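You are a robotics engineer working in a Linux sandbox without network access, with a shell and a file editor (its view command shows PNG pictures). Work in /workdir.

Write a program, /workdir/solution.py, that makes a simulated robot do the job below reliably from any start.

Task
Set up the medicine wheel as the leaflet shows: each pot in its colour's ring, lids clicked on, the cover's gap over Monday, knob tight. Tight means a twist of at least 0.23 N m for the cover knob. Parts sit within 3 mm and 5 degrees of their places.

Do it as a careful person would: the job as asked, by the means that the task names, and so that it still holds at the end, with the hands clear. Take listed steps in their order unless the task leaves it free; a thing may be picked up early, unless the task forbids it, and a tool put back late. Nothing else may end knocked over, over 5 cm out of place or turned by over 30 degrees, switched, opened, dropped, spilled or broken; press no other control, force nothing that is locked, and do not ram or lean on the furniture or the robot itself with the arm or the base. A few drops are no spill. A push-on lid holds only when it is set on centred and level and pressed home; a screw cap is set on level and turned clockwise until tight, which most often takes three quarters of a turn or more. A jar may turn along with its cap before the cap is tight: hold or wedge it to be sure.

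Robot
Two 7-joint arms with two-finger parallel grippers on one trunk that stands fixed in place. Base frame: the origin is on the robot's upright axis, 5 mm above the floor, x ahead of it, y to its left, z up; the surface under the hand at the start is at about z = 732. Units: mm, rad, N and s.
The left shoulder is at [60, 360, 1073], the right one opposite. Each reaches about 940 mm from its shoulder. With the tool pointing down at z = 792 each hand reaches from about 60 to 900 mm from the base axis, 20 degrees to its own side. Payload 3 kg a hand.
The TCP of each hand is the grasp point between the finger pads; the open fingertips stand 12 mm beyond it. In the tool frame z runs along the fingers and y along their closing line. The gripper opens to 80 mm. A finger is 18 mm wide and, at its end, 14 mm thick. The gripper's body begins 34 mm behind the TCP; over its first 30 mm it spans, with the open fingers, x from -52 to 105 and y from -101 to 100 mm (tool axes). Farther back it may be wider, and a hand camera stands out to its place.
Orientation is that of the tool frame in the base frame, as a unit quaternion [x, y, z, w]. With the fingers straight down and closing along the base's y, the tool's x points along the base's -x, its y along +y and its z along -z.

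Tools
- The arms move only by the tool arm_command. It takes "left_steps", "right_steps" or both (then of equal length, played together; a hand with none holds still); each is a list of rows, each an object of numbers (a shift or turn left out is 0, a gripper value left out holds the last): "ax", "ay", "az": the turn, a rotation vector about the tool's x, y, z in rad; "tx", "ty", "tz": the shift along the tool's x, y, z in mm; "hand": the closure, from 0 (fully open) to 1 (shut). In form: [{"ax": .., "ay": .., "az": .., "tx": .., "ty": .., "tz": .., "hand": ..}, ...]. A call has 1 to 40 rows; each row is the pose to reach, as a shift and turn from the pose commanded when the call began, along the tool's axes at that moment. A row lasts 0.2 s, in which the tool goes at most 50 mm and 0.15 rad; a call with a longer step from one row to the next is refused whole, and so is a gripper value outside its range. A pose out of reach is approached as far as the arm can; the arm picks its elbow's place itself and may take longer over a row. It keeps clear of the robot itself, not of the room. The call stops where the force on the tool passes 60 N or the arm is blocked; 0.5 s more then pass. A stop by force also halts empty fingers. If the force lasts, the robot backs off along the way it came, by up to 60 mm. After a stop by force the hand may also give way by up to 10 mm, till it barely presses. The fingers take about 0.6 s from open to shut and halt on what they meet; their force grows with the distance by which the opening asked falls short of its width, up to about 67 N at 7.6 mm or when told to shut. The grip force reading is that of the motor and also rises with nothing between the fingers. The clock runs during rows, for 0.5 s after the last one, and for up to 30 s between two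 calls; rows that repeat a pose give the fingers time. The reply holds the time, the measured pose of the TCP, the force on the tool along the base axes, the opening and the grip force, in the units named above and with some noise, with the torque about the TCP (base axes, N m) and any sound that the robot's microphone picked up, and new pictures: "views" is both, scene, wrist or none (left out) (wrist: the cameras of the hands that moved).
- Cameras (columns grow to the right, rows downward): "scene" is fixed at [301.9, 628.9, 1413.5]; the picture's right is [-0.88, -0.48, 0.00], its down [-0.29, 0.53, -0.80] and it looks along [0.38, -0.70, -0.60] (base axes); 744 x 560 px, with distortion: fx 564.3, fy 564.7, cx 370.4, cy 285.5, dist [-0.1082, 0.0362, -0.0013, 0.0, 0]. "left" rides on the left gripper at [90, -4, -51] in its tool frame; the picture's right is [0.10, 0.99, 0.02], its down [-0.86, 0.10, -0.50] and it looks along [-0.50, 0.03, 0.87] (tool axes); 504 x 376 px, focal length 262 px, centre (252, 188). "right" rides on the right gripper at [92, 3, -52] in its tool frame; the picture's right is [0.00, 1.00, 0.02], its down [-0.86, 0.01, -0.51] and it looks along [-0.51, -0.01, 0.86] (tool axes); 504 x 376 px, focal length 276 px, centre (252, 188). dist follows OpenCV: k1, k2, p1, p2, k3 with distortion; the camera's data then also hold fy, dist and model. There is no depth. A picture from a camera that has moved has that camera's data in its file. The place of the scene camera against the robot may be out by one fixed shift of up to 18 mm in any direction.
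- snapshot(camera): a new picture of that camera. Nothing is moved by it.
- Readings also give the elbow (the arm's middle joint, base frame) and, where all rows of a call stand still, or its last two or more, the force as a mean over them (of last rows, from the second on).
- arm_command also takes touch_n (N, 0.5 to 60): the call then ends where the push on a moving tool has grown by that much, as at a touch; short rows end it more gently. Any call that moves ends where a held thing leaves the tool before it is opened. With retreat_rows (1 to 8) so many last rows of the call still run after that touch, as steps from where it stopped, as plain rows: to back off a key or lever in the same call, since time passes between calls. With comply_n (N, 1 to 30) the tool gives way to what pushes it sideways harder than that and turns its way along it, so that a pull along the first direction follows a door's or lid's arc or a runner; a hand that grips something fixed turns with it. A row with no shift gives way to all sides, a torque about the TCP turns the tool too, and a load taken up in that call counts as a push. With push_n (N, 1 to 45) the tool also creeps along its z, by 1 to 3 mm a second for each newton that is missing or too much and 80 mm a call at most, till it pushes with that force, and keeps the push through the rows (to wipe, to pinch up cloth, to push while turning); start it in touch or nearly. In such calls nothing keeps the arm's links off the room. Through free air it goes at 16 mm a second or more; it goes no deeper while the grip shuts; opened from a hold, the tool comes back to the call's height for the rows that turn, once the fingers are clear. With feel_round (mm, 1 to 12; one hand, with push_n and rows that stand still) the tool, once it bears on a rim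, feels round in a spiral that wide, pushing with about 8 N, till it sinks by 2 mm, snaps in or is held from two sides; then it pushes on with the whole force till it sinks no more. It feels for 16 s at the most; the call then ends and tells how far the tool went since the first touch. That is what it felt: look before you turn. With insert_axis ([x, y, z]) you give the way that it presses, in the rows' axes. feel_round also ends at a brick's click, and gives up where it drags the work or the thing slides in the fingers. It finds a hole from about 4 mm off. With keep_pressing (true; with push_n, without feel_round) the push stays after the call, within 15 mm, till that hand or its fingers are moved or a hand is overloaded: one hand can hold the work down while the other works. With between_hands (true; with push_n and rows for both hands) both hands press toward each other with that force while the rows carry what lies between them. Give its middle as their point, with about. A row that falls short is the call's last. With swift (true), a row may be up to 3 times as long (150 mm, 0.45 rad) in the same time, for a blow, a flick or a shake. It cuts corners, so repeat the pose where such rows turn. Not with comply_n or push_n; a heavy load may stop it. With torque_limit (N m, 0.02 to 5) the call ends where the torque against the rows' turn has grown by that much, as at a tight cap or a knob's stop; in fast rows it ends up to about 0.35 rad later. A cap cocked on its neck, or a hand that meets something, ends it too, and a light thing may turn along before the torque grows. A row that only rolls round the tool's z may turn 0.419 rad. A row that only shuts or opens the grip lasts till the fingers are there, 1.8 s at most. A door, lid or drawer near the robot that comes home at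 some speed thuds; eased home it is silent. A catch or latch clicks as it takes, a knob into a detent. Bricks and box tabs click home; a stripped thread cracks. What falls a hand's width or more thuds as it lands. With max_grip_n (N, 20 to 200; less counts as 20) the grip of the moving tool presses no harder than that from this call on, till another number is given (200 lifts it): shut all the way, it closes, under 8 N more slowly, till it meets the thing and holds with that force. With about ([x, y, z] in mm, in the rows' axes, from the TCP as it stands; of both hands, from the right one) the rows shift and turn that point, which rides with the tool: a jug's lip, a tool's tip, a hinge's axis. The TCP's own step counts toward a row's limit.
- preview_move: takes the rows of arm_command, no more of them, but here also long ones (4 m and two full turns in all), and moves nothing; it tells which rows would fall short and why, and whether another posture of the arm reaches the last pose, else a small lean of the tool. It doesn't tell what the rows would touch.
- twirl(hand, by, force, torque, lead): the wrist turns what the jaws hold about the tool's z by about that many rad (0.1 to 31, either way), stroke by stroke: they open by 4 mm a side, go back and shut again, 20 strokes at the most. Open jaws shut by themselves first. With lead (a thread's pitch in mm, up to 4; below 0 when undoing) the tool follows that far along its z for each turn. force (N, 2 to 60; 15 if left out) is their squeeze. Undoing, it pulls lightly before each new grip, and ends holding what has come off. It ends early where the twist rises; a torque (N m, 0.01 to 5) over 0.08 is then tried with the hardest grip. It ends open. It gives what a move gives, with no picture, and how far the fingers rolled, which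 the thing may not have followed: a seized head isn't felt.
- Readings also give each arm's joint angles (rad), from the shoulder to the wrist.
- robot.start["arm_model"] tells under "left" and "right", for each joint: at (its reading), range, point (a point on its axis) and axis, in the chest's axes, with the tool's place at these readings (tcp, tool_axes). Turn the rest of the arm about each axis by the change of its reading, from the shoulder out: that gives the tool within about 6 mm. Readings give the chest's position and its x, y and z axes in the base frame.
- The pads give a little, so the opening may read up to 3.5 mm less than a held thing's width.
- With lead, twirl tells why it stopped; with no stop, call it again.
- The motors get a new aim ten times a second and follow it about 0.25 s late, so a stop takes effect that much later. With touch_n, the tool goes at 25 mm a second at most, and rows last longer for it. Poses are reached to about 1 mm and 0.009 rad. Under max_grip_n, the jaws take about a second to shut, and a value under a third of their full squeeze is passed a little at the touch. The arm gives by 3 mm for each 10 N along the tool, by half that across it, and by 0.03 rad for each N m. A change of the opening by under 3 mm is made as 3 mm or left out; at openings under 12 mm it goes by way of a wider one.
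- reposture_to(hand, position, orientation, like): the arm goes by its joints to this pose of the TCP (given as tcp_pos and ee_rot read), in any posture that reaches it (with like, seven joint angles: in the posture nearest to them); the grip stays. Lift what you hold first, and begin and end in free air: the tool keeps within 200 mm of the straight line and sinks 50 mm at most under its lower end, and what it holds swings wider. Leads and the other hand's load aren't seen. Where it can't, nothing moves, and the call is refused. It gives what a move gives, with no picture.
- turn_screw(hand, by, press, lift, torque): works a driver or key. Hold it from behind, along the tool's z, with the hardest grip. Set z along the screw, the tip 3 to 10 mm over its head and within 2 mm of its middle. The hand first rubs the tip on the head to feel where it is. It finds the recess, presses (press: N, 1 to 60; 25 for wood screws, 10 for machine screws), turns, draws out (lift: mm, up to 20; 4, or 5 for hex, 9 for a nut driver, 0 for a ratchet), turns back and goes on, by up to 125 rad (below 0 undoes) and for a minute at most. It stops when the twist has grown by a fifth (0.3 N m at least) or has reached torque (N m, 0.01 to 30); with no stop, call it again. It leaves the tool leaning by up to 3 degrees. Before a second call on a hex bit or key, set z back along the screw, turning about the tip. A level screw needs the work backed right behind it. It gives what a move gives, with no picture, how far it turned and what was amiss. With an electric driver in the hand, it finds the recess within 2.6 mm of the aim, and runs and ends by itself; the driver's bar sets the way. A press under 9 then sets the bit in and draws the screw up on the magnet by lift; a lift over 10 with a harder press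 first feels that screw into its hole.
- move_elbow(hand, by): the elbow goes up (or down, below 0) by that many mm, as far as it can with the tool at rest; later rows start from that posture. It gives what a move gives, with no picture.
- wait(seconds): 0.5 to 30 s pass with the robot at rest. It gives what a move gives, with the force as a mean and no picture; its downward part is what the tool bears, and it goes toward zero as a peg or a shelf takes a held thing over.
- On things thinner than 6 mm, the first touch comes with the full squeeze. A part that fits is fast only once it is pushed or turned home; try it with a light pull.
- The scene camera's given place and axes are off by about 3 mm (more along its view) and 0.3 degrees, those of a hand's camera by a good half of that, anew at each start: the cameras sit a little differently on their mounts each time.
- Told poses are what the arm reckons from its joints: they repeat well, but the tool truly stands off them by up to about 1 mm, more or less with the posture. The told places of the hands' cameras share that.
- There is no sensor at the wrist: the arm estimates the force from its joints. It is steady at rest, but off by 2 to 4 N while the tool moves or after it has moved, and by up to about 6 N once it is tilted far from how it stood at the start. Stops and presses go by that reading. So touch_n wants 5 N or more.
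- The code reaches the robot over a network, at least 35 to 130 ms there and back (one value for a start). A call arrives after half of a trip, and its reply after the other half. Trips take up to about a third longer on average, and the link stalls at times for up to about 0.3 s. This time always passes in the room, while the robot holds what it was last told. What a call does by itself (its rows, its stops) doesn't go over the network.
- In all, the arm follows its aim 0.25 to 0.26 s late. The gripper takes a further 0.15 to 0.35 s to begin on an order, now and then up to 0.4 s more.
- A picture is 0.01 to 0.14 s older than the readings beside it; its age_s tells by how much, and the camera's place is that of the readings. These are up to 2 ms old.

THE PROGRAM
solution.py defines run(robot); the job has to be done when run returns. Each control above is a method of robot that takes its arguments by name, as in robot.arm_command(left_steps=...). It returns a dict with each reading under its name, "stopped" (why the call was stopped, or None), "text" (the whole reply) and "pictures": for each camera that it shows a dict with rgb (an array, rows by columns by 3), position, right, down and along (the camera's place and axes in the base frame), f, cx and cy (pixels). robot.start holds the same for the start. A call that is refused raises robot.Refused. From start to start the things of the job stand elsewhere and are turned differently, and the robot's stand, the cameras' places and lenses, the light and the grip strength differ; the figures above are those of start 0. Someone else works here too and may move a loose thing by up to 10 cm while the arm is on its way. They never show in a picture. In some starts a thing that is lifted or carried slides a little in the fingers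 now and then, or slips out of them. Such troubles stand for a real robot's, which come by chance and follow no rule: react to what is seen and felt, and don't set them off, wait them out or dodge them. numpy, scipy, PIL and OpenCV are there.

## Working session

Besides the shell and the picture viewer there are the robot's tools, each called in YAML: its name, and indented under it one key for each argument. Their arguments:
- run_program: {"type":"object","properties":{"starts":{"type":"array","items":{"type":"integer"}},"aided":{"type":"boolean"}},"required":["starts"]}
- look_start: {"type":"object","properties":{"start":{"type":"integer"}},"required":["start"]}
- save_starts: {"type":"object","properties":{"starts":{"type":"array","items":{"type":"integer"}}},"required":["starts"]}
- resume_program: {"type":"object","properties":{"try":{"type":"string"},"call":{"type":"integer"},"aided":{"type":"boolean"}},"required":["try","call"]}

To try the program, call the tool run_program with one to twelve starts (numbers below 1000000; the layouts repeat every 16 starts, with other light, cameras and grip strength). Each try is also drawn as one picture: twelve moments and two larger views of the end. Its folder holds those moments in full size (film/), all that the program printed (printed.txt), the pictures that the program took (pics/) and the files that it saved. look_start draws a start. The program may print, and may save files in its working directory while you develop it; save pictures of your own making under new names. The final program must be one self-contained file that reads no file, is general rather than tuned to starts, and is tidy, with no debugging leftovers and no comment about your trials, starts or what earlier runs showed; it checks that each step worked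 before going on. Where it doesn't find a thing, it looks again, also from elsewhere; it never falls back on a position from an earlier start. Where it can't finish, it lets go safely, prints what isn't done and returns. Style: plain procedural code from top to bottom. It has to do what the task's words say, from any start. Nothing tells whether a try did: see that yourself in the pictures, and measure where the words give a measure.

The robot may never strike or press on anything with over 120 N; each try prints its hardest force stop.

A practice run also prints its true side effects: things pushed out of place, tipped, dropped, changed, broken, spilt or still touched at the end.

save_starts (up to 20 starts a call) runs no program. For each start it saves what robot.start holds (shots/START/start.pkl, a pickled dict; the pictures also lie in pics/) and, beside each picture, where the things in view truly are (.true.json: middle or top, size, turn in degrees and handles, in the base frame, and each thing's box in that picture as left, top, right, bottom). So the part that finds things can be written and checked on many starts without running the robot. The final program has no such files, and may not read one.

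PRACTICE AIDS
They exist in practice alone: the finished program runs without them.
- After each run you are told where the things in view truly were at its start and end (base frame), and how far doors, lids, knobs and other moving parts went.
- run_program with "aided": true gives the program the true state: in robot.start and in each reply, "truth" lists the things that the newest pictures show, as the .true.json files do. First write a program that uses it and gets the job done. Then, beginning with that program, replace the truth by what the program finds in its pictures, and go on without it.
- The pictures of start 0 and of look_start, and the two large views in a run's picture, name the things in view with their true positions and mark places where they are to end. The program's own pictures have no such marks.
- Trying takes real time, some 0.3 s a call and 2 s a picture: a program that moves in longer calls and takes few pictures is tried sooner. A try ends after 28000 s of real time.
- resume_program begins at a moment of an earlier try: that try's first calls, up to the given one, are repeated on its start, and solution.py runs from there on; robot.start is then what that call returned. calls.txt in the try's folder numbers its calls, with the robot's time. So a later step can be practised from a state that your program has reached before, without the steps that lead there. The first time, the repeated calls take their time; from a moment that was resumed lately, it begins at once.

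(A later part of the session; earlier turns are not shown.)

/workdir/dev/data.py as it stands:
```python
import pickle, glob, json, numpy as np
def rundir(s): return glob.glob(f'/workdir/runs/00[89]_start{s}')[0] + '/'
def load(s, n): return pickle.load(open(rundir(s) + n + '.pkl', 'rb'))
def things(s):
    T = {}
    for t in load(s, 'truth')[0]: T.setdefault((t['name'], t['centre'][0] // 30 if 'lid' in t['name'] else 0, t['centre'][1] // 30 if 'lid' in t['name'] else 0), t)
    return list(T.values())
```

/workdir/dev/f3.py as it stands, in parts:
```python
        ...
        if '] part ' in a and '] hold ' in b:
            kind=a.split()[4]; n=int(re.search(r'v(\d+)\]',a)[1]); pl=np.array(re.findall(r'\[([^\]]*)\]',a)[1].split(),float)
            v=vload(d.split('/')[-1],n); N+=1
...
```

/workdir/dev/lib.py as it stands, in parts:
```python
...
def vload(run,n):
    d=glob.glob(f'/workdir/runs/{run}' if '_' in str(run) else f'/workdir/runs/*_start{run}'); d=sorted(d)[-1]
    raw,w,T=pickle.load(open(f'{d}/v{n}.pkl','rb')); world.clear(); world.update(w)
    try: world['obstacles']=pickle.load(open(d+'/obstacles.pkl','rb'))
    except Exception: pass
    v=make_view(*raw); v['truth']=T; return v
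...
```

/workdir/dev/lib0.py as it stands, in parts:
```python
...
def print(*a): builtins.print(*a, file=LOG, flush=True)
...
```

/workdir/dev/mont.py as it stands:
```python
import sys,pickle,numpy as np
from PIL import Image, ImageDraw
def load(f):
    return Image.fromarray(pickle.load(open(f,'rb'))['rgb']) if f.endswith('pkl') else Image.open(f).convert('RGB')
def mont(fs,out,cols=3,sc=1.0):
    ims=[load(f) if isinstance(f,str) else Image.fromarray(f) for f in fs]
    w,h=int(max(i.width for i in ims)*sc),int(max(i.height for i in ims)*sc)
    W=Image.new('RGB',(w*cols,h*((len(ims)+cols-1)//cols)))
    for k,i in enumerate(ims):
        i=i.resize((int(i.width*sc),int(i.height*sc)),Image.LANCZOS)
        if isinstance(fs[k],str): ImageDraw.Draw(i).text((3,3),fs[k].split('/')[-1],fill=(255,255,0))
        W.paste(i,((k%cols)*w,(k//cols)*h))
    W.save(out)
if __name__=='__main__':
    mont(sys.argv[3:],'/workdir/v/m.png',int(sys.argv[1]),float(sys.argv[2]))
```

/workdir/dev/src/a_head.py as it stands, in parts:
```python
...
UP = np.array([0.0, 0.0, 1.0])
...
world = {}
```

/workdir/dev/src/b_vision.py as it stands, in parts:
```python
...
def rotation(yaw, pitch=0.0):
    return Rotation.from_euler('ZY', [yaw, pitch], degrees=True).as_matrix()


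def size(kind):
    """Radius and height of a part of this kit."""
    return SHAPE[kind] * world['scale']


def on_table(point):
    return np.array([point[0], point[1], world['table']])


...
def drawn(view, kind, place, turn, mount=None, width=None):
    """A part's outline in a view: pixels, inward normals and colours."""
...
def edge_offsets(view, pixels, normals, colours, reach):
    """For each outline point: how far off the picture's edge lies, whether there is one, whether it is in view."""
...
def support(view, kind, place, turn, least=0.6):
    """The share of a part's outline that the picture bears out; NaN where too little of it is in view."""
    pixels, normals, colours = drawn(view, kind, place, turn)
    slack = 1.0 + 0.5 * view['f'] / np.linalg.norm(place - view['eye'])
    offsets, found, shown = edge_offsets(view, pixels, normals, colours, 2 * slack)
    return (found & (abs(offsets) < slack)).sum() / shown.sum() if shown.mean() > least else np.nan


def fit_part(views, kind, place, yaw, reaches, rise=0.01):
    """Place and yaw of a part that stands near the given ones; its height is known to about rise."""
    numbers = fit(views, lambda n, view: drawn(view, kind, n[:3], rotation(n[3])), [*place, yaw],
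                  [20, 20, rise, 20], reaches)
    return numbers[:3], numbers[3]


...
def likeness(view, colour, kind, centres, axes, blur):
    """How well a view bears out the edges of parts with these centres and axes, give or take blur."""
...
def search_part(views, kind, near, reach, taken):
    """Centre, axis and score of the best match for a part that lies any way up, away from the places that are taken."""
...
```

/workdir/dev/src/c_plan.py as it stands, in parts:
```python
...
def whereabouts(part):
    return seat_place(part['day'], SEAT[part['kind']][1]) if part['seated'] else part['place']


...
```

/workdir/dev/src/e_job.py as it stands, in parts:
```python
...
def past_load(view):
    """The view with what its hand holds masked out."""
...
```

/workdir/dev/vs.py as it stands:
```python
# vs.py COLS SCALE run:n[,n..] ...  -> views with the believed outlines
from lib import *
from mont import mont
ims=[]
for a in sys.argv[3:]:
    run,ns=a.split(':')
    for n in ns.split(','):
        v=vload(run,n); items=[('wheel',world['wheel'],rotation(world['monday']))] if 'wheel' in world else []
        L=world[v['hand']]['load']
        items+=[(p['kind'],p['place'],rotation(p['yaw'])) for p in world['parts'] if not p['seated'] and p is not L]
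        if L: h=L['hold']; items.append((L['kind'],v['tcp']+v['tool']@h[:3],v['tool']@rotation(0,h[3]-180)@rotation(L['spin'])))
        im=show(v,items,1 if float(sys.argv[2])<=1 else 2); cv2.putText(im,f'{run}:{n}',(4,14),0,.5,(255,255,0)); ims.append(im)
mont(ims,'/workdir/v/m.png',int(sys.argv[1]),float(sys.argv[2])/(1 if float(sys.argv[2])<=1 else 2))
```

```bash
cd /workdir; ls runs/015_start56/film; cat runs/015_start56/printed.txt; sed -n '800,840p' runs/015_start56/replies.txt >/dev/null; grep -n '^8[0-3][0-9] ' runs/015_start56/replies.txt | cut -c1-210 | sed 's/ q \[.*//' | head -42
```

```text
00_0s.png
01_41s.png
02_107s.png
03_163s.png
04_232s.png
05_364s.png
06_503s.png
07_772s.png
08_903s.png
09_1060s.png
10_1310s.png
11_1539s.png
Stopped: the knob does not get tight. Not done: knob.
536:800 1345.9 right 1 {} [604.9, 36.1, 905.2] F [-3.5, -2.5, 12.7] T [-0.18, 0.32, 0.09] gap 32.2
537:801 1353.8 right 37 {'torque_limit': 0.5} [606.2, 36.4, 904.2] F [-0.1, -2.3, 11.2] T [0.0, -0.02, -0.05] gap 32.2
538:802 1354.6 right 1 {} [605.5, 36.0, 904.3] F [2.3, -1.0, -0.6] T [0.22, -0.16, -0.05] gap 32.2
539:803 1355.8 right 1 {'max_grip_n': 30} [605.6, 36.1, 904.3] F [0.5, -0.5, -0.4] T [0.0, 0.07, -0.06] gap 44.4
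540:804 1359.2 right 14 {} [605.2, 36.9, 904.9] F [2.2, 0.8, -0.6] T [-0.09, 0.3, 0.11] gap 44.4
541:805 1360.9 right 1 {'max_grip_n': 60} [605.3, 36.8, 905.0] F [2.2, 1.0, -0.3] T [-0.13, 0.3, 0.1] gap 32.6
542:806 1361.7 right 1 {} [605.4, 36.8, 905.0] F [-2.1, -2.3, 12.6] T [-0.22, 0.41, 0.12] gap 32.6
543:807 1370.8 right 37 {'torque_limit': 0.5} [606.1, 36.9, 903.4] F [-0.5, -0.5, 12.7] T [-0.26, 0.21, 0.56] gap 31.8
544:808 1371.6 right 1 {} [605.2, 36.0, 903.5] F [-0.3, -0.3, 3.8] T [-0.43, 0.7, 0.11] gap 31.8
545:809 1372.7 right 1 {'max_grip_n': 30} [605.1, 35.9, 903.4] F [1.0, -0.5, 0.0] T [-0.02, 0.25, 0.11] gap 44.0
546:810 1376.1 right 14 {} [605.4, 36.1, 904.5] F [1.0, 0.9, -0.2] T [-0.29, 0.23, 0.02] gap 44.0
547:811 1377.8 right 1 {'max_grip_n': 60} [605.2, 36.8, 904.7] F [-1.1, 0.8, 0.0] T [-0.43, -0.3, 0.1] gap 32.2
548:812 1378.5 right 1 {} [605.4, 36.9, 904.7] F [-2.8, -2.0, 11.8] T [-0.15, 0.32, 0.06] gap 32.2
549:813 1386.0 right 37 {'torque_limit': 0.5} [607.1, 37.0, 904.0] F [-0.2, -0.1, 3.3] T [-0.37, 0.41, 0.18] gap 31.8
550:814 1386.8 right 1 {} [606.9, 37.2, 903.9] F [1.7, -0.6, -0.4] T [0.1, 0.01, 0.02] gap 31.8
551:815 1388.0 right 1 {'max_grip_n': 30} [606.9, 37.2, 904.0] F [1.1, -0.2, -0.5] T [-0.14, 0.26, 0.18] gap 44.0
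552:816 1390.2 right 8 {} [605.2, 36.7, 904.1] F [0.4, -0.8, -0.8] T [0.1, 0.03, 0.11] gap 44.0
553:817 1391.7 right 1 {'max_grip_n': 60} [605.0, 36.6, 904.1] F [0.8, 0.1, 0.0] T [-0.08, 0.05, 0.08] gap 32.9
554:818 1392.5 right 1 {} [605.1, 36.6, 904.1] F [-2.1, -4.0, 12.2] T [0.06, 0.3, -0.05] gap 32.9
555:819 1406.0 right 37 {'torque_limit': 0.5} [605.6, 37.5, 903.2] F [2.8, 0.4, 11.6] T [-0.23, 0.68, 0.48] gap 31.8
556:820 1406.8 right 1 {} [604.7, 36.9, 902.8] F [2.0, 1.6, 2.3] T [-0.42, 0.59, 0.14] gap 31.8
557:821 1407.9 right 1 {'max_grip_n': 30} [605.4, 36.3, 902.9] F [1.7, 1.3, -0.5] T [-0.26, 0.25, 0.12] gap 44.0
558:822 1411.3 right 14 {} [605.4, 37.1, 904.2] F [0.1, 0.1, 0.7] T [-0.03, 0.11, 0.02] gap 44.0
559:823 1413.0 right 1 {'max_grip_n': 60} [604.5, 36.7, 904.0] F [0.3, 0.4, 0.3] T [-0.22, -0.13, 0.14] gap 31.8
560:824 1413.7 right 1 {} [605.1, 36.8, 903.9] F [-2.4, -2.4, 12.9] T [-0.19, 0.5, 0.1] gap 31.8
561:825 1416.9 right 37 {'torque_limit': 0.5} [606.3, 36.6, 903.7] F [2.4, 0.1, 0.4] T [0.28, -0.03, 0.04] gap 31.8
562:826 1417.7 right 1 {} [605.9, 36.7, 903.7] F [0.7, -0.8, 2.4] T [-0.43, 0.26, 0.02] gap 31.8
563:827 1418.8 right 1 {'max_grip_n': 30} [606.3, 37.1, 903.7] F [0.7, -0.1, 0.9] T [0.01, 0.02, 0.07] gap 44.0
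564:828 1420.0 right 3 {} [605.7, 36.9, 904.6] F [0.6, 0.3, -0.3] T [-0.14, 0.16, -0.02] gap 44.0
565:829 1421.9 right 1 {'max_grip_n': 60} [605.6, 37.2, 904.7] F [0.7, 0.1, 1.7] T [-0.05, 0.14, -0.05] gap 32.2
566:830 1422.6 right 1 {} [605.6, 37.2, 904.6] F [-0.2, -0.9, 11.7] T [-0.16, 0.19, 0.08] gap 32.2
567:831 1429.3 right 37 {'torque_limit': 0.5} [605.6, 38.1, 904.4] F [1.4, 0.3, -0.2] T [0.28, -0.24, 0.02] gap 31.8
568:832 1430.1 right 1 {} [605.8, 37.9, 904.3] F [0.4, -0.5, 1.5] T [-0.23, 0.59, 0.09] gap 31.8
569:833 1431.2 right 1 {'max_grip_n': 30} [605.8, 37.9, 904.3] F [1.2, -0.8, -0.6] T [0.07, 0.11, 0.01] gap 44.0
570:834 1433.0 right 6 {} [605.5, 36.3, 903.9] F [1.0, 0.3, -0.3] T [-0.11, 0.17, 0.16] gap 44.0
571:835 1434.5 right 1 {'max_grip_n': 60} [605.7, 36.5, 904.2] F [0.2, 0.3, -0.3] T [-0.08, 0.24, 0.09] gap 33.7
572:836 1435.2 right 1 {} [605.8, 36.5, 904.1] F [-3.8, -3.4, 12.5] T [-0.14, 0.35, 0.13] gap 33.7
573:837 1449.2 right 37 {'torque_limit': 0.5} [607.0, 37.4, 902.7] F [-1.2, 0.3, 13.3] T [-0.02, 0.1, 0.36] gap 34.0
574:838 1450.0 right 1 {} [605.7, 36.1, 903.1] F [1.8, 2.0, 1.2] T [0.03, -0.27, 0.08] gap 34.0
575:839 1451.5 right 1 {'max_grip_n': 30} [605.6, 36.0, 903.0] F [0.9, 1.2, 1.0] T [-0.25, 0.23, 0.05] gap 44.0
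```

View /workdir/runs/015_start56/film.png

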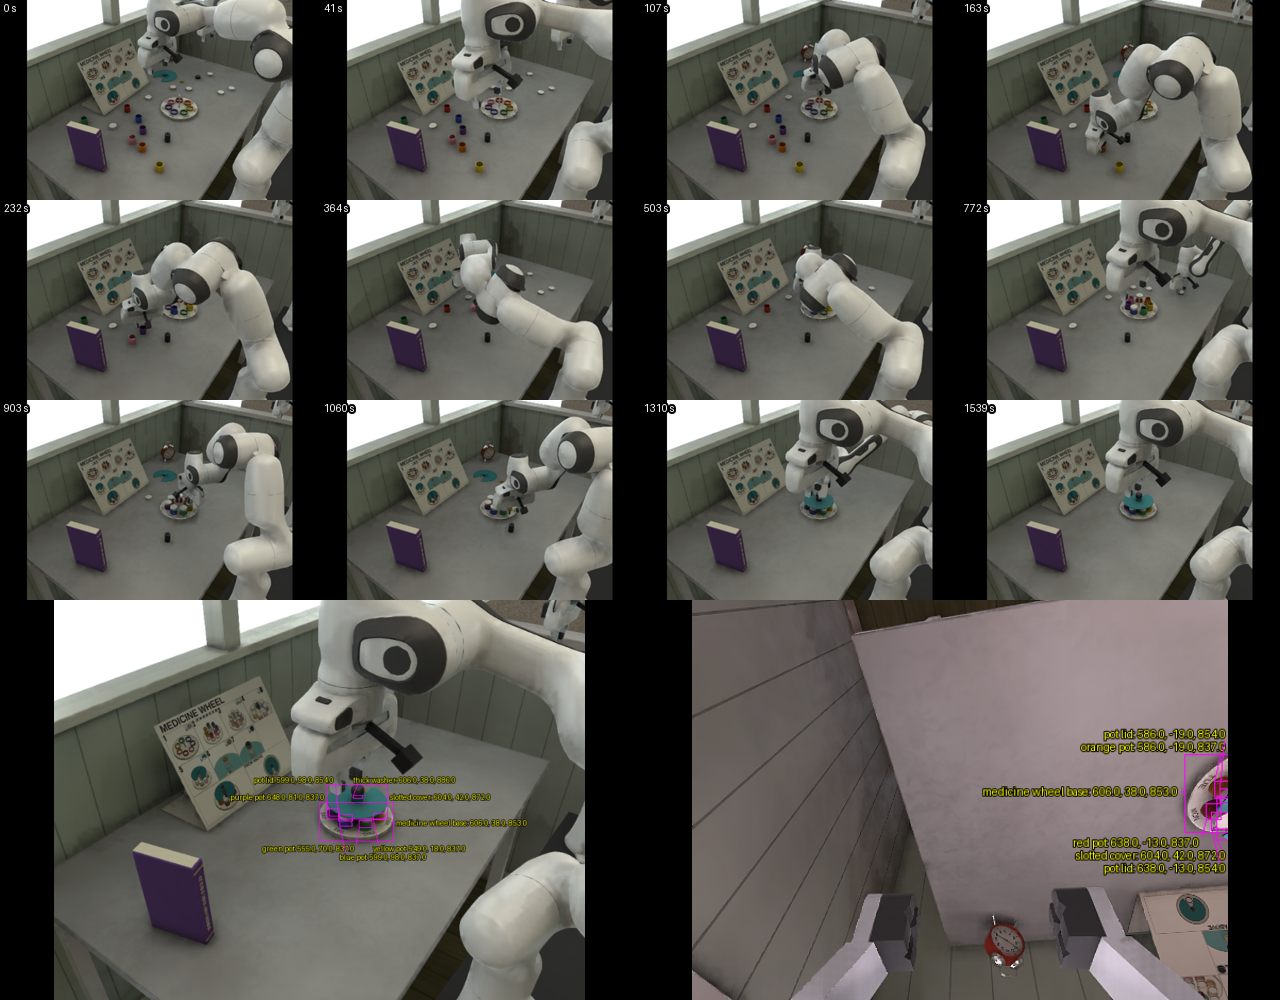

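```bash
cd /workdir; for d in runs/013_* runs/015_*; do echo -n "$d: "; grep ' stroke ' $d/log.txt | python3 -c "
import sys,re
o=[]
for l in sys.stdin:
    m=re.search(r'stroke ([-\d.]+) \[.*?\] \[(.*?)\]',l); t=float(m.group(2).split()[2]); o.append(f'{float(m.group(1)):.0f}:{t:.2f}'+('S' if 'stopped' in l else ''))
print(' '.join(o))"; done; grep -E 'INJECT|LOST|EXAMINE|RIGHTING|SET DOWN|NOT SITTING|STOP|SOUND|FELT|END' runs/015_start75/log.txt | cut -c1-130
```

```text
runs/013_start53: 164:0.22 276:0.08 276:-0.04 276:0.05 276:0.08 276:0.03 276:0.12 71:-0.23S 20:0.11S
runs/013_start54: 
runs/013_start55: 272:-0.04 272:-0.20 272:-0.08 272:0.05 272:-0.11 272:-0.15 272:-0.07 272:0.23 14:-0.11S 2:-0.49S
runs/013_start56: 
runs/013_start60: 272:-0.05 272:-0.03 272:0.02 272:-0.10 272:-0.16 272:-0.08 272:-0.01 272:-0.20 272:0.03 229:-0.31S 11:-0.27S
runs/013_start64: 272:0.16 272:0.22 272:0.11 272:0.13 272:0.23 272:0.11 272:0.13 272:0.11 272:0.01 190:0.31S 17:0.00S
runs/013_start75: 
runs/013_start78: 272:-0.13 272:-0.04 272:-0.03 272:-0.12 272:-0.19 272:-0.16 272:-0.14 272:-0.13 272:0.34 6:-0.47S 3:0.00S
runs/013_start79: 272:0.05 272:0.03 272:0.07 272:-0.03 272:0.11 272:0.06 272:-0.10 272:0.05 61:-0.24S 23:-0.50S
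runs/015_start50: 
runs/015_start51: 276:0.16 276:0.06 276:0.08 276:0.13 276:0.05 276:0.14 276:0.20 224:-0.11S 5:-0.41S
runs/015_start54: 
runs/015_start56: 276:0.02 272:0.02 272:0.01 272:0.16 272:0.08 272:-0.02 272:0.00 272:-0.05 272:0.56 144:0.18S 272:0.48 48:0.04S 120:0.02S 272:0.36 272:0.50 272:0.50 18:0.23S 272:0.61 165:0.01S
runs/015_start57: 272:-0.07 272:-0.03 272:-0.07 272:0.01 272:-0.09 272:-0.10 272:-0.13 110:-0.21S 1:-0.21S
runs/015_start58: 272:0.14 272:0.25 272:0.05 272:0.06 272:0.17 272:0.03 272:0.10 272:0.05 78:0.32S 5:-0.08S
runs/015_start60: 
runs/015_start75: 272:0.06 272:0.08 272:-0.03 272:0.02 272:0.02 272:-0.05 272:-0.18 225:-0.03S 3:0.27S
[197s c137 v69] INJECT yellow [600.36 198.38 852.8  -40.74   4.56] 153.29
[197s c138 v69] SOUND ['heard: thud']
[201s c140 v69] LOST yellow
[234s c157 v77] EXAMINE yellow [616.29 229.56  19.  ] [0.19 0.98 0.03] 0.94
[240s c160 v79] RIGHTING yellow left [ 616.29  229.56  746.82 -101.01   16.  ] 37.8 -72.56
[253s c164 v79] SET DOWN yellow [ 615.    240.    763.26 -152.    -64.  ] 8.67 [  0.     0.    33.41 -72.56]
[292s c183 v87] EXAMINE yellow [617.6  242.32  17.4 ] [-0.01  0.    1.  ] 0.97
[394s c257 v111] FELT purple 1.3 0.13
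[500s c340 v135] FELT lid 1.3 -0.27
[537s c368 v141] FELT lid 1.3 -0.24
[578s c391 v145] INJECT lid [671.63   0.72 839.31  58.13  19.16] 73.62
[582s c394 v145] LOST lid
[625s c412 v153] EXAMINE lid [649.06 -67.76   7.05] [ 0.01  0.   -1.  ] 0.94
[630s c415 v155] RIGHTING lid right [649.06 -67.76 736.4   88.9   24.  ] 44.23 -156.14
[643s c419 v155] SET DOWN lid [ 645.   -105.    762.96  200.    -64.  ] 9.63 [   0.      0.     30.83 -156.14]
[651s c422 v155] SOUND ['heard: thud']
[692s c439 v163] EXAMINE lid [707.1  -84.19   6.92] [ 0.03  0.   -1.  ] 0.97
[692s c439 v163] RIGHTING lid right [707.1  -84.19 736.27 137.65  24.  ] 44.23 -154.92
[711s c443 v163] SET DOWN lid [ 705.   -105.    762.96  196.    -64.  ] 9.09 [   0.      0.     30.83 -154.92]
[717s c446 v163] SOUND ['heard: thud']
[758s c463 v171] EXAMINE lid [745.07 -89.24   7.09] [-0. -0. -1.] 0.97
[758s c463 v171] RIGHTING lid right [745.07 -89.24 736.45  44.27  24.  ] 44.23 -155.93
[774s c467 v171] SET DOWN lid [ 750.   -105.    762.96  204.    -64.  ] 10.19 [   0.      0.     30.83 -155.93]
[826s c487 v179] EXAMINE lid [789.57 -88.27   6.27] [ 0.03 -0.09 -1.  ] 0.97
[826s c487 v179] RIGHTING lid right [789.57 -88.27 735.02  97.24  16.  ] 44.23 -158.5
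[845s c491 v179] SET DOWN lid [ 600.   -165.    762.96  156.    -64.  ] 8.72 [   0.      0.     30.83 -158.5 ]
[888s c510 v187] EXAMINE lid [ 631.13 -177.21    6.82] [ 0.03 -0.02 -1.  ] 0.97
[888s c510 v187] RIGHTING lid right [ 631.13 -177.21  736.17   84.21   24.  ] 44.23 -154.78
[906s c514 v187] SET DOWN lid [ 630.   -180.    762.96  172.    -64.  ] 9.22 [   0.      0.     30.83 -154.78]
[955s c534 v195] EXAMINE lid [ 669.78 -184.56    6.73] [-0.01  0.01 -1.  ] 0.95
[955s c534 v195] RIGHTING lid left [ 669.78 -184.56  736.08  -51.24   24.  ] 44.23 -155.47
[978s c539 v195] SET DOWN lid [ 645.   -165.    763.26 -156.    -64.  ] 9.16 [   0.      0.     30.83 -155.47]
[1037s c560 v203] EXAMINE lid [ 655.44 -162.58   22.63] [ 0.91  0.42 -0.01] 0.94
[1037s c560 v203] RIGHTING lid right [ 655.44 -162.58  751.38  204.68   16.  ] 44.23 -74.5
[1057s c565 v203] SET DOWN lid [ 645.   -165.    762.96  204.    -64.  ] 8.53 [  0.     0.    30.83 -74.5 ]
[1064s c568 v203] SOUND ['heard: thud']
[1105s c585 v211] EXAMINE lid [ 645.59 -165.68    6.31] [-0.05  0.03  1.  ] 0.94
[1292s c716 v244] INJECT cover [747.72  -3.09 844.2  148.4  -32.  ] 96.28
[1297s c719 v244] LOST cover
[1334s c737 v252] EXAMINE cover [787.24 -36.56  31.06] [ 0.21 -0.27  0.94] 0.97
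[1340s c740 v254] RIGHTING cover right [789.35 -39.23 771.1  -46.6    8.  ] 37.69 27.83
[1351s c744 v254] SET DOWN cover [ 810.   -150.    752.26  -52.     27.83] 3.69 [ 0.    0.   28.67 27.83]
[1400s c764 v262] EXAMINE cover [ 812.36 -152.9     1.45] [-0.02  0.01  1.  ] 0.91
[1451s c806 v275] INJECT washer [625.31  12.94 836.    33.12 -14.29] 86.31
[1455s c809 v275] LOST washer
[1495s c827 v283] EXAMINE washer [622.38  10.04  58.74] [ 0.03 -0.02  1.  ] 0.94
[1500s c830 v285] RIGHTING washer right [622.38  10.04 787.78  42.69   8.  ] 28.44 8.18
[1509s c834 v285] SET DOWN washer [555.   -30.   732.26  44.     8.18] 1.1 [ 0.    0.   22.74  8.18]
[1556s c854 v293] EXAMINE washer [555.24 -29.82   3.28] [ 0.02 -0.02  1.  ] 1.0
[1612s c903 v312] SET DOWN knob [ 675.  -285.   731.5  196.     0. ] 1.42 [-0.21  0.   14.2   0.  ]
[1661s c940 v327] SET DOWN knob [ 675.  -285.   731.5  196.     0. ] 1.42 [-0.29  0.   14.2   0.  ]
[1710s c977 v342] SET DOWN knob [ 675.  -285.   731.5  196.     0. ] 1.42 [ 0.13 -0.   14.3   0.  ]
[1760s c1014 v357] SET DOWN knob [ 675.  -285.   731.5  196.     0. ] 1.42 [-0.07 -0.   13.7   0.  ]
[1809s c1051 v372] SET DOWN knob [ 675.  -285.   731.5  196.     0. ] 1.42 [-0.34 -0.   14.2   0.  ]
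[1809s c1052 v372] STOP stopped in row 13 (right hand): the held thing left the tool; the commanded pose is now the measured one
[1809s c1052 v372] SOUND ['heard: thud', 'stopped in row 13 (right hand): the held thing left the tool; the commanded pose is now 
[1813s c1052 v372] LOST knob
[1849s c1070 v380] EXAMINE knob [ 675.29 -228.47    6.81] [ 0.04 -0.01  1.  ] 0.95
[1886s c1103 v395] SET DOWN knob [ 675.  -225.   731.5  204.     0. ] 1.36 [-0.11 -0.   14.1   0.  ]
[1935s c1140 v410] SET DOWN knob [ 675.  -225.   731.5  204.     0. ] 1.36 [-0.07  0.   14.2   0.  ]
[1982s c1177 v425] SET DOWN knob [ 675.  -225.   731.5  204.     0. ] 1.36 [-0.27  0.   14.4   0.  ]
[2032s c1211 v436] FELT knob 1.3 -0.09
[2155s c1262 v438] STOP stopped in row 32 (right hand): the torque grew by the amount asked; the commanded pose is now the measure
[2169s c1268 v438] STOP stopped in row 2 (right hand): the torque grew by the amount asked; the commanded pose is now the measured
[2194s c1281 v441] END cpu 183.77
```

```bash
cd /workdir/dev; python3 vs.py 2 1 015_start54:235,236,237,238; cat lib.py | head -60
```

```text
import glob, pickle, time, sys
exec(''.join(open(f).read() for f in sorted(glob.glob('/workdir/dev/src/[a-y]_*.py'))))
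from data import load, things, rundir
def mk(s,n):
    p=load(s,n); return make_view(p,{'l':'left','r':'right'}[n[1]],p['tcp'],p['R'],80)
def begin(s):
    st=load(s,'start'); world.clear()
    world.update(mount=dict(left=np.zeros(6),right=np.zeros(6)),parts=[],scale=np.ones(2),table=(st['left_tcp_pos'][2]+st['right_tcp_pos'][2])/2-330)
    return [mk(s,f's{h}{k}') for k in range(6) for h in 'lr']
NAME={'lid':'pot lid','sleeve':'centre sleeve','cover':'slotted cover','washer':'thick washer','knob':'cover knob','wheel':'medicine wheel base',**{d:d+' pot' for d in DAYS}}
def show(v,items,sc=2):
    im=cv2.resize(np.clip(v['rgb']*1.3,0,255).astype(np.uint8),None,fx=sc,fy=sc,interpolation=cv2.INTER_CUBIC)
    im[cv2.resize(v['free'],None,fx=sc,fy=sc)==0,2]//=2
    for kind,place,turn in items:
        px,n,c=drawn(v,kind,place,turn); o,f,sh=edge_offsets(v,px,n,c,3)
        for u,a,b,d in zip(px,o,f,sh):
            if d: cv2.circle(im,tuple(((u+.5)*sc-.5).round().astype(int)),1,(0,255,0) if b and abs(a)<1 else (255,0,255),-1)
    return im

def begin2(s):
    raw,T,z=pickle.load(open(glob.glob(f'/workdir/runs/*_start{s}/scan.pkl')[-1],'rb')); world.clear()
    world.update(mount=dict(left=np.zeros(6),right=np.zeros(6)),parts=[],scale=np.ones(2),table=z,high=z+430)
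    V=[make_view(*r) for r in raw[:48]]; tr=[]
    for k in range(0,len(V),6): tr+=zip(V[k+2:k+4],V[k:k+2],V[k+4:k+6])
    return tr,T
def topmap(P,T,z0):
    im=np.zeros((500,800,3),np.uint8); P=P[np.argsort(P[:,2])]; P=P[(P[:,2]>z0-12)&(abs(P[:,1])<799)&(abs(P[:,0]-650)<499)]
    c=cv2.applyColorMap(np.clip((P[:,2]-z0)/320*235+20,0,255).astype(np.uint8)[:,None],cv2.COLORMAP_TURBO)[:,0,::-1]; c[P[:,2]<z0+15]=60
    for d in ((0,0),(0,1),(1,0),(1,1)): im[np.clip(((1150-P[:,0])/2).astype(int)+d[0],0,499),np.clip(((800-P[:,1])/2).astype(int)+d[1],0,799)]=c
    for t in T:
        if t['name'] in NAME.values(): continue
        b=t['centre']+np.array([[1,1,0],[1,-1,0],[-1,-1,0],[-1,1,0]])*np.array(t['size'])/2@rotation(t['yaw']).T
        u=np.c_[(800-b[:,1])/2,(1150-b[:,0])/2].astype(np.int32); cv2.polylines(im,[u],True,(255,255,255)); cv2.putText(im,f"{t['name'][:8]} {t['foot_top_z'][1]-z0:.0f}",tuple(u.min(0)),0,.4,(255,255,255))
    return im
def trace(*a): pass
def vload(run,n):
    d=glob.glob(f'/workdir/runs/{run}' if '_' in str(run) else f'/workdir/runs/*_start{run}'); d=sorted(d)[-1]
    raw,w,T=pickle.load(open(f'{d}/v{n}.pkl','rb')); world.clear(); world.update(w)
    try: world['obstacles']=pickle.load(open(d+'/obstacles.pkl','rb'))
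    except Exception: pass
    v=make_view(*raw); v['truth']=T; return v
def TT(T):
    if isinstance(T,dict): T=list(T.values())[0]
    if isinstance(T,dict): T=T['things']
    return T or []
def rdir(s): return sorted(glob.glob(f'/workdir/runs/*_start{s}'))[-1]
import re
np.set_printoptions(precision=2,suppress=True,linewidth=220)
```

```bash
cd /workdir; grep -A75 'PLAN washer' runs/015_start75/log.txt | grep -v pressed | cut -c1-150 | sed -n '14,62p'; grep -B22 -A3 'FELT knob' runs/015_start75/log.txt | cut -c1-150
```

```text
[1556s c854 v293] EXAMINE washer [555.24 -29.82   3.28] [ 0.02 -0.02  1.  ] 1.0
[1556s c854 v293] PLAN washer None right [555.24 -29.82 731.08  36.     0.  ] [688.58  72.39 802.92  37.81   0.  ] 0.6 None
[1562s c856 v294] part washer [555.29 -29.83 718.4 ] 48.0 0.77
[1563s c858 v295] part washer [554.81 -29.64 718.4 ] 48.0 0.89
[1568s c863 v296] hold washer [ 0.2  0.  13.3  0. ]  0.1 -0.74
[1572s c866 v297] wheel [688.12  71.85 718.36] 254.25 0.55
[1572s c866 v297] slide washer 0.0 0.95 0.95
[1573s c868 v298] wheel [688.02  72.3  718.54] 253.53 0.77
[1578s c870 v298] insert washer 0.04 [1.6 2.8 0.9]
[1580s c873 v299] wheel [688.18  72.38 718.62] 253.62 0.83
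[1580s c873 v299] sits washer [ 0.22 -0.13  0.  ] 0.73 156.39
[1580s c873 v299] PLAN knob None right [ 679.17 -291.58  732.5    20.      0.  ] [688.18  72.38 819.23  21.62   0.  ] 0.38 None
[1584s c875 v300] part knob [ 679.4  -290.76  718.4 ] -0.0 0.94
[1585s c877 v301] part knob [ 679.13 -291.13  718.4 ] -0.0 0.85
[1592s c882 v302] hold knob [-0.21  0.   14.2   0.  ]  0.0 -1.14
[1600s c885 v303] wheel [688.9   72.51 718.38] 253.78 0.53
[1600s c885 v303] slide knob -0.5 0.67 0.67
[1601s c887 v304] wheel [688.81  72.61 718.41] 254.33 nan
[1601s c887 v304] wheel [580.28 162.15 718.4 ] 128.0 0.05
[1603s c889 v305] wheel [688.47  73.   718.42] 254.19 0.64
[1603s c889 v305] slide knob 0.0 0.63 0.63
[1604s c891 v306] wheel [688.4   73.19 718.43] 254.23 nan
[1604s c891 v306] wheel [579.88 162.94 718.4 ] 128.0 0.06
[1606s c893 v307] wheel [688.65  72.83 718.41] 253.99 0.61
[1606s c893 v307] slide knob 0.0 0.64 0.64
[1607s c895 v308] wheel [688.76  72.82 718.4 ] 253.99 nan
[1607s c895 v308] wheel [596.6  172.11 718.4 ] 128.0 0.05
[1608s c897 v309] wheel [688.75  72.83 718.46] 254.41 0.84
[1608s c897 v309] slide knob 0.25 0.61 0.61
[1610s c899 v310] wheel [688.17  72.94 718.43] 254.41 nan
[1610s c899 v310] wheel [584.3  165.77 718.4 ] 127.93 0.05
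[1611s c901 v311] wheel [688.79  73.06 718.4 ] 253.98 0.67
[1611s c901 v311] slide knob 0.0 0.61 0.61
[1612s c903 v312] wheel [687.91  72.98 718.49] 253.96 nan
[1612s c903 v312] wheel [589.35 169.43 718.4 ] 128.0 0.04
[1612s c903 v312] SET DOWN knob [ 675.  -285.   731.5  196.     0. ] 1.42 [-0.21  0.   14.2   0.  ]
[1629s c910 v314] wheel [688.38  72.36 718.55] 253.8 0.9
[1629s c910 v314] PLAN knob None right [ 675.   -285.    732.5    19.96    0.  ] [688.38  72.36 819.15  21.8    0.  ] 0.39 None
[1633s c912 v315] part knob [ 675.43 -284.6   718.4 ] 175.96 0.97
[1634s c914 v316] part knob [ 674.98 -284.98  718.4 ] 175.96 0.88
[1641s c919 v317] hold knob [-0.29  0.   14.2   0.  ]  0.2 -0.84
[1649s c922 v318] wheel [688.72  72.57 718.63] 254.59 0.87
[1649s c922 v318] slide knob -0.5 0.69 0.69
[1650s c924 v319] wheel [688.19  73.12 718.43] 254.66 nan
[1650s c924 v319] wheel [577.21 161.09 718.4 ] 144.0 0.05
[1652s c926 v320] wheel [688.79  72.77 718.47] 254.3 0.79
[1652s c926 v320] slide knob -0.5 0.66 0.66
[1653s c928 v321] wheel [689.34  71.97 718.41] 254.3 nan
[1653s c928 v321] wheel [689.32  72.08 718.41] 192.0 nan
[1981s c1175 v424] slide knob -0.75 0.59 0.59
[1982s c1177 v425] wheel [688.68  72.8  718.45] 254.34 nan
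[1982s c1177 v425] wheel [583.28 164.93 718.4 ] 132.0 0.04
[1982s c1177 v425] SET DOWN knob [ 675.  -225.   731.5  204.     0. ] 1.36 [-0.27  0.   14.4   0.  ]
[1999s c1184 v427] wheel [689.54  72.39 718.55] 253.53 0.79
[1999s c1184 v427] PLAN knob None right [ 675.   -225.    732.5    24.05    0.  ] [689.54  72.39 819.15  25.53   0.  ] 0.38 None
[2002s c1186 v428] part knob [ 675.06 -223.7   718.4 ] 704.05 1.0
[2004s c1188 v429] part knob [ 675.09 -223.94  718.4 ] 704.05 0.97
[2010s c1193 v430] hold knob [ 0.12 -0.   14.2   0.  ]  -0.1 -2.94
[2019s c1196 v431] wheel [688.66  72.3  718.45] 253.9 0.51
[2019s c1196 v431] slide knob 3.75 0.62 0.3
[2020s c1198 v432] wheel [688.86  72.75 718.4 ] 253.79 nan
[2020s c1198 v432] wheel [566.43 153.38 718.4 ] 150.0 0.04
[2021s c1200 v433] wheel [688.72  72.53 718.4 ] 253.94 0.58
[2021s c1200 v433] slide knob 0.0 0.65 0.65
[2022s c1202 v434] wheel [688.72  72.84 718.42] 254.06 nan
[2022s c1202 v434] wheel [618.11 183.19 718.4 ] 118.0 0.03
[2024s c1204 v435] wheel [688.88  72.87 718.42] 253.81 0.58
[2024s c1204 v435] slide knob 0.25 0.64 0.64
[2025s c1206 v436] wheel [688.86  72.72 718.43] 254.15 0.49
[2028s c1208 v436] insert knob 3.81 [ 0.8  0.3 -1.6]
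[2030s c1209 v436] circled -3.9 [1.7 0.7 0.7]
[2032s c1211 v436] FELT knob 1.3 -0.09
[2033s c1212 v436] pressed [ 0.16  0.36 -0.11] [-2.7 -2.5 13.5]
[2041s c1213 v436] stroke 272.0 [689.2  72.6 821.8] [0.21 0.31 0.06] [-4.1 -4.  12.9] None
[2044s c1217 v437] wheel [689.27  73.23 718.46] 254.79 0.75
```

View /workdir/v/m.png

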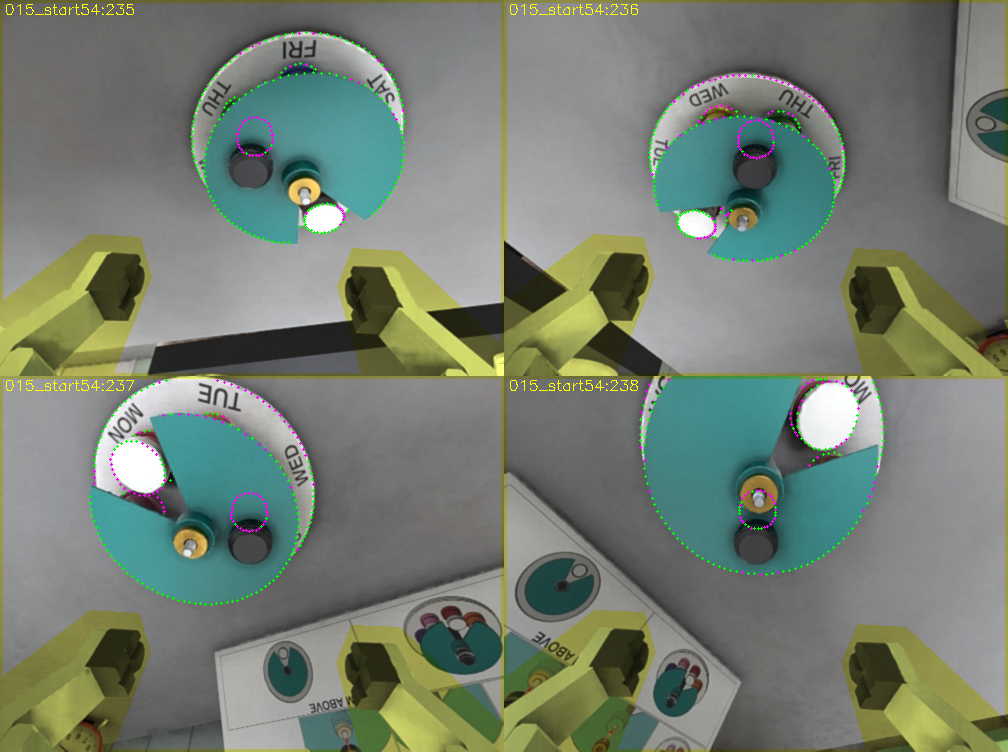

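```bash
cd /workdir/dev; cat > g2.py <<'E'
from lib import *
import os
for d in sorted(glob.glob('/workdir/runs/01[35]_*')):
    L=open(d+'/log.txt').read().split('\n'); out=[]; kind=None
    for l in L:
        if ' hold ' in l: kind=l.split()[4]
        if ' insert ' in l or 'SET DOWN' in l: kind=None
        if kind in('washer','knob','sleeve') and ' wheel ' in l:
            n=int(re.search(r'v(\d+)\]',l).group(1))
            if any(o[1]==n for o in out) or len(out)>7: continue
            v=past_load(vload(os.path.basename(d),n)); px,nn,c=drawn(v,'wheel',world['wheel'],rotation(world['monday'])); o,f,sh=edge_offsets(v,px,nn,c,3)
            p,t=fit_part([v],'wheel',on_table(world['wheel']),world['monday'],(5,3,2,1.5),.2)
            out.append((kind[0],n,round(sh.mean(),2),round(support(v,'wheel',p,rotation(t),0.01),2)))
    print(os.path.basename(d),' '.join(f'{a}{b}:{c:.2f}/{e:.2f}' for a,b,c,e in out))
E
OMP_NUM_THREADS=1 python3 g2.py; python3 vs.py 2 1 015_start75:303,304,319,436
```

```text
013_start53 s146:0.62/0.74 s147:0.61/0.77 w163:0.15/0.83 w164:0.15/0.59 k169:0.15/0.78 k170:0.15/0.85
013_start54 
013_start55 s146:0.60/0.76 s147:0.60/0.77 w162:0.18/0.84 w163:0.17/0.78 k168:0.21/0.78 k169:0.20/0.80
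013_start56 
013_start60 s149:0.54/0.81 s150:0.53/0.82 w183:0.18/0.50 w184:0.27/0.84 w185:0.18/0.34 w186:0.18/0.37 w187:0.27/0.84 w188:0.18/0.33
013_start64 s149:0.56/0.82 s150:0.55/0.82 w162:0.17/0.92 w163:0.17/0.85 k168:0.17/0.75 k169:0.17/0.76
013_start75 
013_start78 s146:0.61/0.81 s147:0.58/0.81 w159:0.15/0.68 w160:0.15/0.74 k165:0.21/0.89 k166:0.20/0.77
013_start79 s146:0.54/0.76 s147:0.52/0.76 w162:0.11/0.59 w163:0.10/0.57 k168:0.14/0.72 k169:0.14/0.58
015_start50 
015_start51 s197:0.60/0.65 s217:0.55/0.70 s218:0.53/0.68 w254:0.17/0.75 w255:0.17/0.71 k260:0.15/0.72 k261:0.14/0.71
015_start54 s191:0.62/0.76 s192:0.61/0.74 w225:0.21/0.78 w226:0.21/0.80
015_start56 s216:0.60/0.69 s228:0.55/0.73 s229:0.55/0.71 w254:0.17/0.74 w255:0.17/0.73 k260:0.17/0.73 k261:0.18/0.73
015_start57 s244:0.64/0.83 s245:0.62/0.80 w281:0.21/0.77 w282:0.20/0.67 k287:0.22/0.84 k288:0.22/0.76
015_start58 s244:0.55/0.83 s245:0.54/0.82 w266:0.22/0.85 w270:0.20/0.67 w271:0.20/0.69 k285:0.22/0.84 k297:0.16/0.68 k298:0.16/0.66
015_start60 
015_start75 s239:0.59/0.81 s240:0.59/0.83 w285:0.19/0.55 w297:0.17/0.55 w298:0.16/0.77 k303:0.10/0.53 k304:0.09/0.65 k305:0.10/0.64
```

View /workdir/v/m.png

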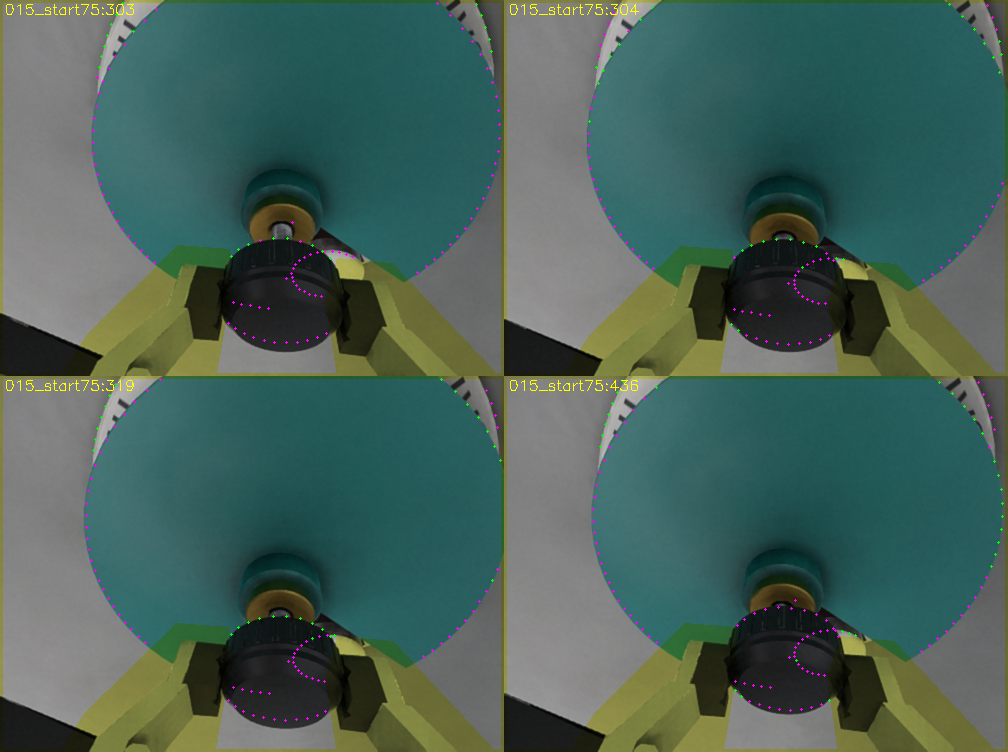

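```bash
cd /workdir/dev; cat ed.py; cat f0.py; echo ----; cat f4.py; cat > g3.py <<'E'
from lib import *
V=[vload('015_start54',n) for n in (235,236,237,238)]
print(world['table'],world['scale'])
c=np.array([683.4,50.2,world['table']+(57.3+7.2)*world['scale'][1]])
import lib
def oc2(view,kind):
    hue, saturation, value = cv2.split(view['hsv'])
    return np.float32((value<75)*(saturation*value<28)*view['free'])
for f in (own_colour,oc2):
  for dz in (-4,-2,0,2):
    print(dz,[likeness(v,f(v,'knob'),'knob',(c+dz*UP)[None],UP[None],.7).round(2) for v in V])
print(search_part(V,'knob',c,20,[np.zeros(3)]))
print(search_part(V,'knob',np.array([683.53,49.69,819.32]),20,[np.zeros(3)]))
tk=[whereabouts(o)+size(o['kind'])[1]/2*UP for o in world['parts'] if o['kind']!='knob']
print(c, np.sort(np.linalg.norm(tk-c,axis=1))[:3])
E
OMP_NUM_THREADS=1 python3 g3.py
```

```text
def edit(f, *pairs):
    f='/workdir/dev/src/'+f; s=open(f).read()
    for a,b in zip(pairs[::2],pairs[1::2]):
        assert s.count(a)==1,(s.count(a),a)
        s=s.replace(a,b)
    open(f,'w').write(s)
def redef(f, name, text):
    import re
    f='/workdir/dev/src/'+f; s=open(f).read()
    a=s.index(f'def {name}('); m=re.search(r'\n\n\n(?=\S)|\n*\Z',s[a:]); b=a+m.start()
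    open(f,'w').write(s[:a]+text.strip('\n')+s[b:] if text else s[:a]+s[a+m.end():])
from lib import *
def cases(pattern='014_*'):
    out=[]
    for d in sorted(glob.glob('/workdir/runs/'+pattern)):
        L=[l for l in open(d+'/log.txt') if 'SEEN' in l]
        for k in range(0,len(L)-5,6):
            ns=[int(re.search(r'v(\d+)\]',l)[1]) for l in L[k:k+6]]; kind=L[k].split()[4]
            T=[t for l in L[k:k+6] for t in eval(l[l.index(' [',5):])]
            vload(d.split('/')[-1],ns[-1]); tcp=world[world['busy']]['pose'][:3]
            out.append((d.split('/')[-1],kind,ns,min(T,key=lambda t:apart(tcp,np.array(t['centre']))) if T else None))
    return out
if __name__=='__main__':
  from mont import mont
  ims=[]
  for i,(d,kind,ns,t) in enumerate(cases()):
    vload(d,ns[0])
    print(i,d,kind,t and (np.array(t['centre'])-world['table']*UP,t['yaw'],t.get('tilt'),round(apart(world['wheel'],np.array(t['centre'])))))
    if t and (kind in('lid','knob')):
        for n in ns[3:5]:
            v=vload(d,n); c=project(v,np.array(t['centre'])).astype(int); im=np.clip(v['rgb']*(1.2 if kind=='lid' else 2.5),0,255).astype(np.uint8)
            im=cv2.resize(np.pad(im,((300,300),(300,300),(0,0)))[c[1]+250:c[1]+350,c[0]+250:c[0]+350],(180,180),interpolation=cv2.INTER_CUBIC)
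            cv2.putText(im,f'{i} {t.get("tilt")}',(4,14),0,.5,(255,255,0)); ims.append(im)
  mont(ims,'/workdir/v/m.png',8,1)
----
from f0 import *
C=cases()
for i in (0,3,4,5,6,10,28,29):
    d,kind,ns,t=C[i]; V=[vload(d,n) for n in ns[::-1]][::-1]
    part=min((p for p in world['parts'] if p['kind']==kind),key=lambda p:apart(p['place'],V[0]['tcp'])-1000*p.get('used',0))
    c,a,s=search_part(V[3:],kind,np.array(t['centre']),20,[np.zeros(3)]); a=top_way(V[3:],kind,c,a)
    part.update(place=c-size(kind)[1]/2*UP,axis=a); print(i,kind,round(s,2),a,t.get('tilt'),plan_righting(part))
print([round(body_drop(t)) for t in (-64,-46,0,24,28,32)])
756.4 [0.92 0.95]
-4 [array([0.69], dtype=float32), array([0.61], dtype=float32), array([0.65], dtype=float32), array([0.67], dtype=float32)]
-2 [array([0.65], dtype=float32), array([0.7], dtype=float32), array([0.66], dtype=float32), array([0.61], dtype=float32)]
0 [array([0.56], dtype=float32), array([0.63], dtype=float32), array([0.6], dtype=float32), array([0.56], dtype=float32)]
2 [array([0.49], dtype=float32), array([0.48], dtype=float32), array([0.45], dtype=float32), array([0.49], dtype=float32)]
-4 [array([0.82], dtype=float32), array([0.77], dtype=float32), array([0.84], dtype=float32), array([0.91], dtype=float32)]
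-2 [array([0.86], dtype=float32), array([0.9], dtype=float32), array([0.88], dtype=float32), array([0.87], dtype=float32)]
0 [array([0.76], dtype=float32), array([0.88], dtype=float32), array([0.84], dtype=float32), array([0.79], dtype=float32)]
2 [array([0.68], dtype=float32), array([0.83], dtype=float32), array([0.67], dtype=float32), array([0.66], dtype=float32)]
(array([683.28,  49.71, 817.12]), array([0.03, 0.16, 0.99]), np.float32(0.7474733))
(array([683.7 ,  49.85, 816.78]), array([0.06, 0.1 , 0.99]), np.float32(0.750661))
[683.4   50.2  817.84] [26.23 35.52 38.21]
```

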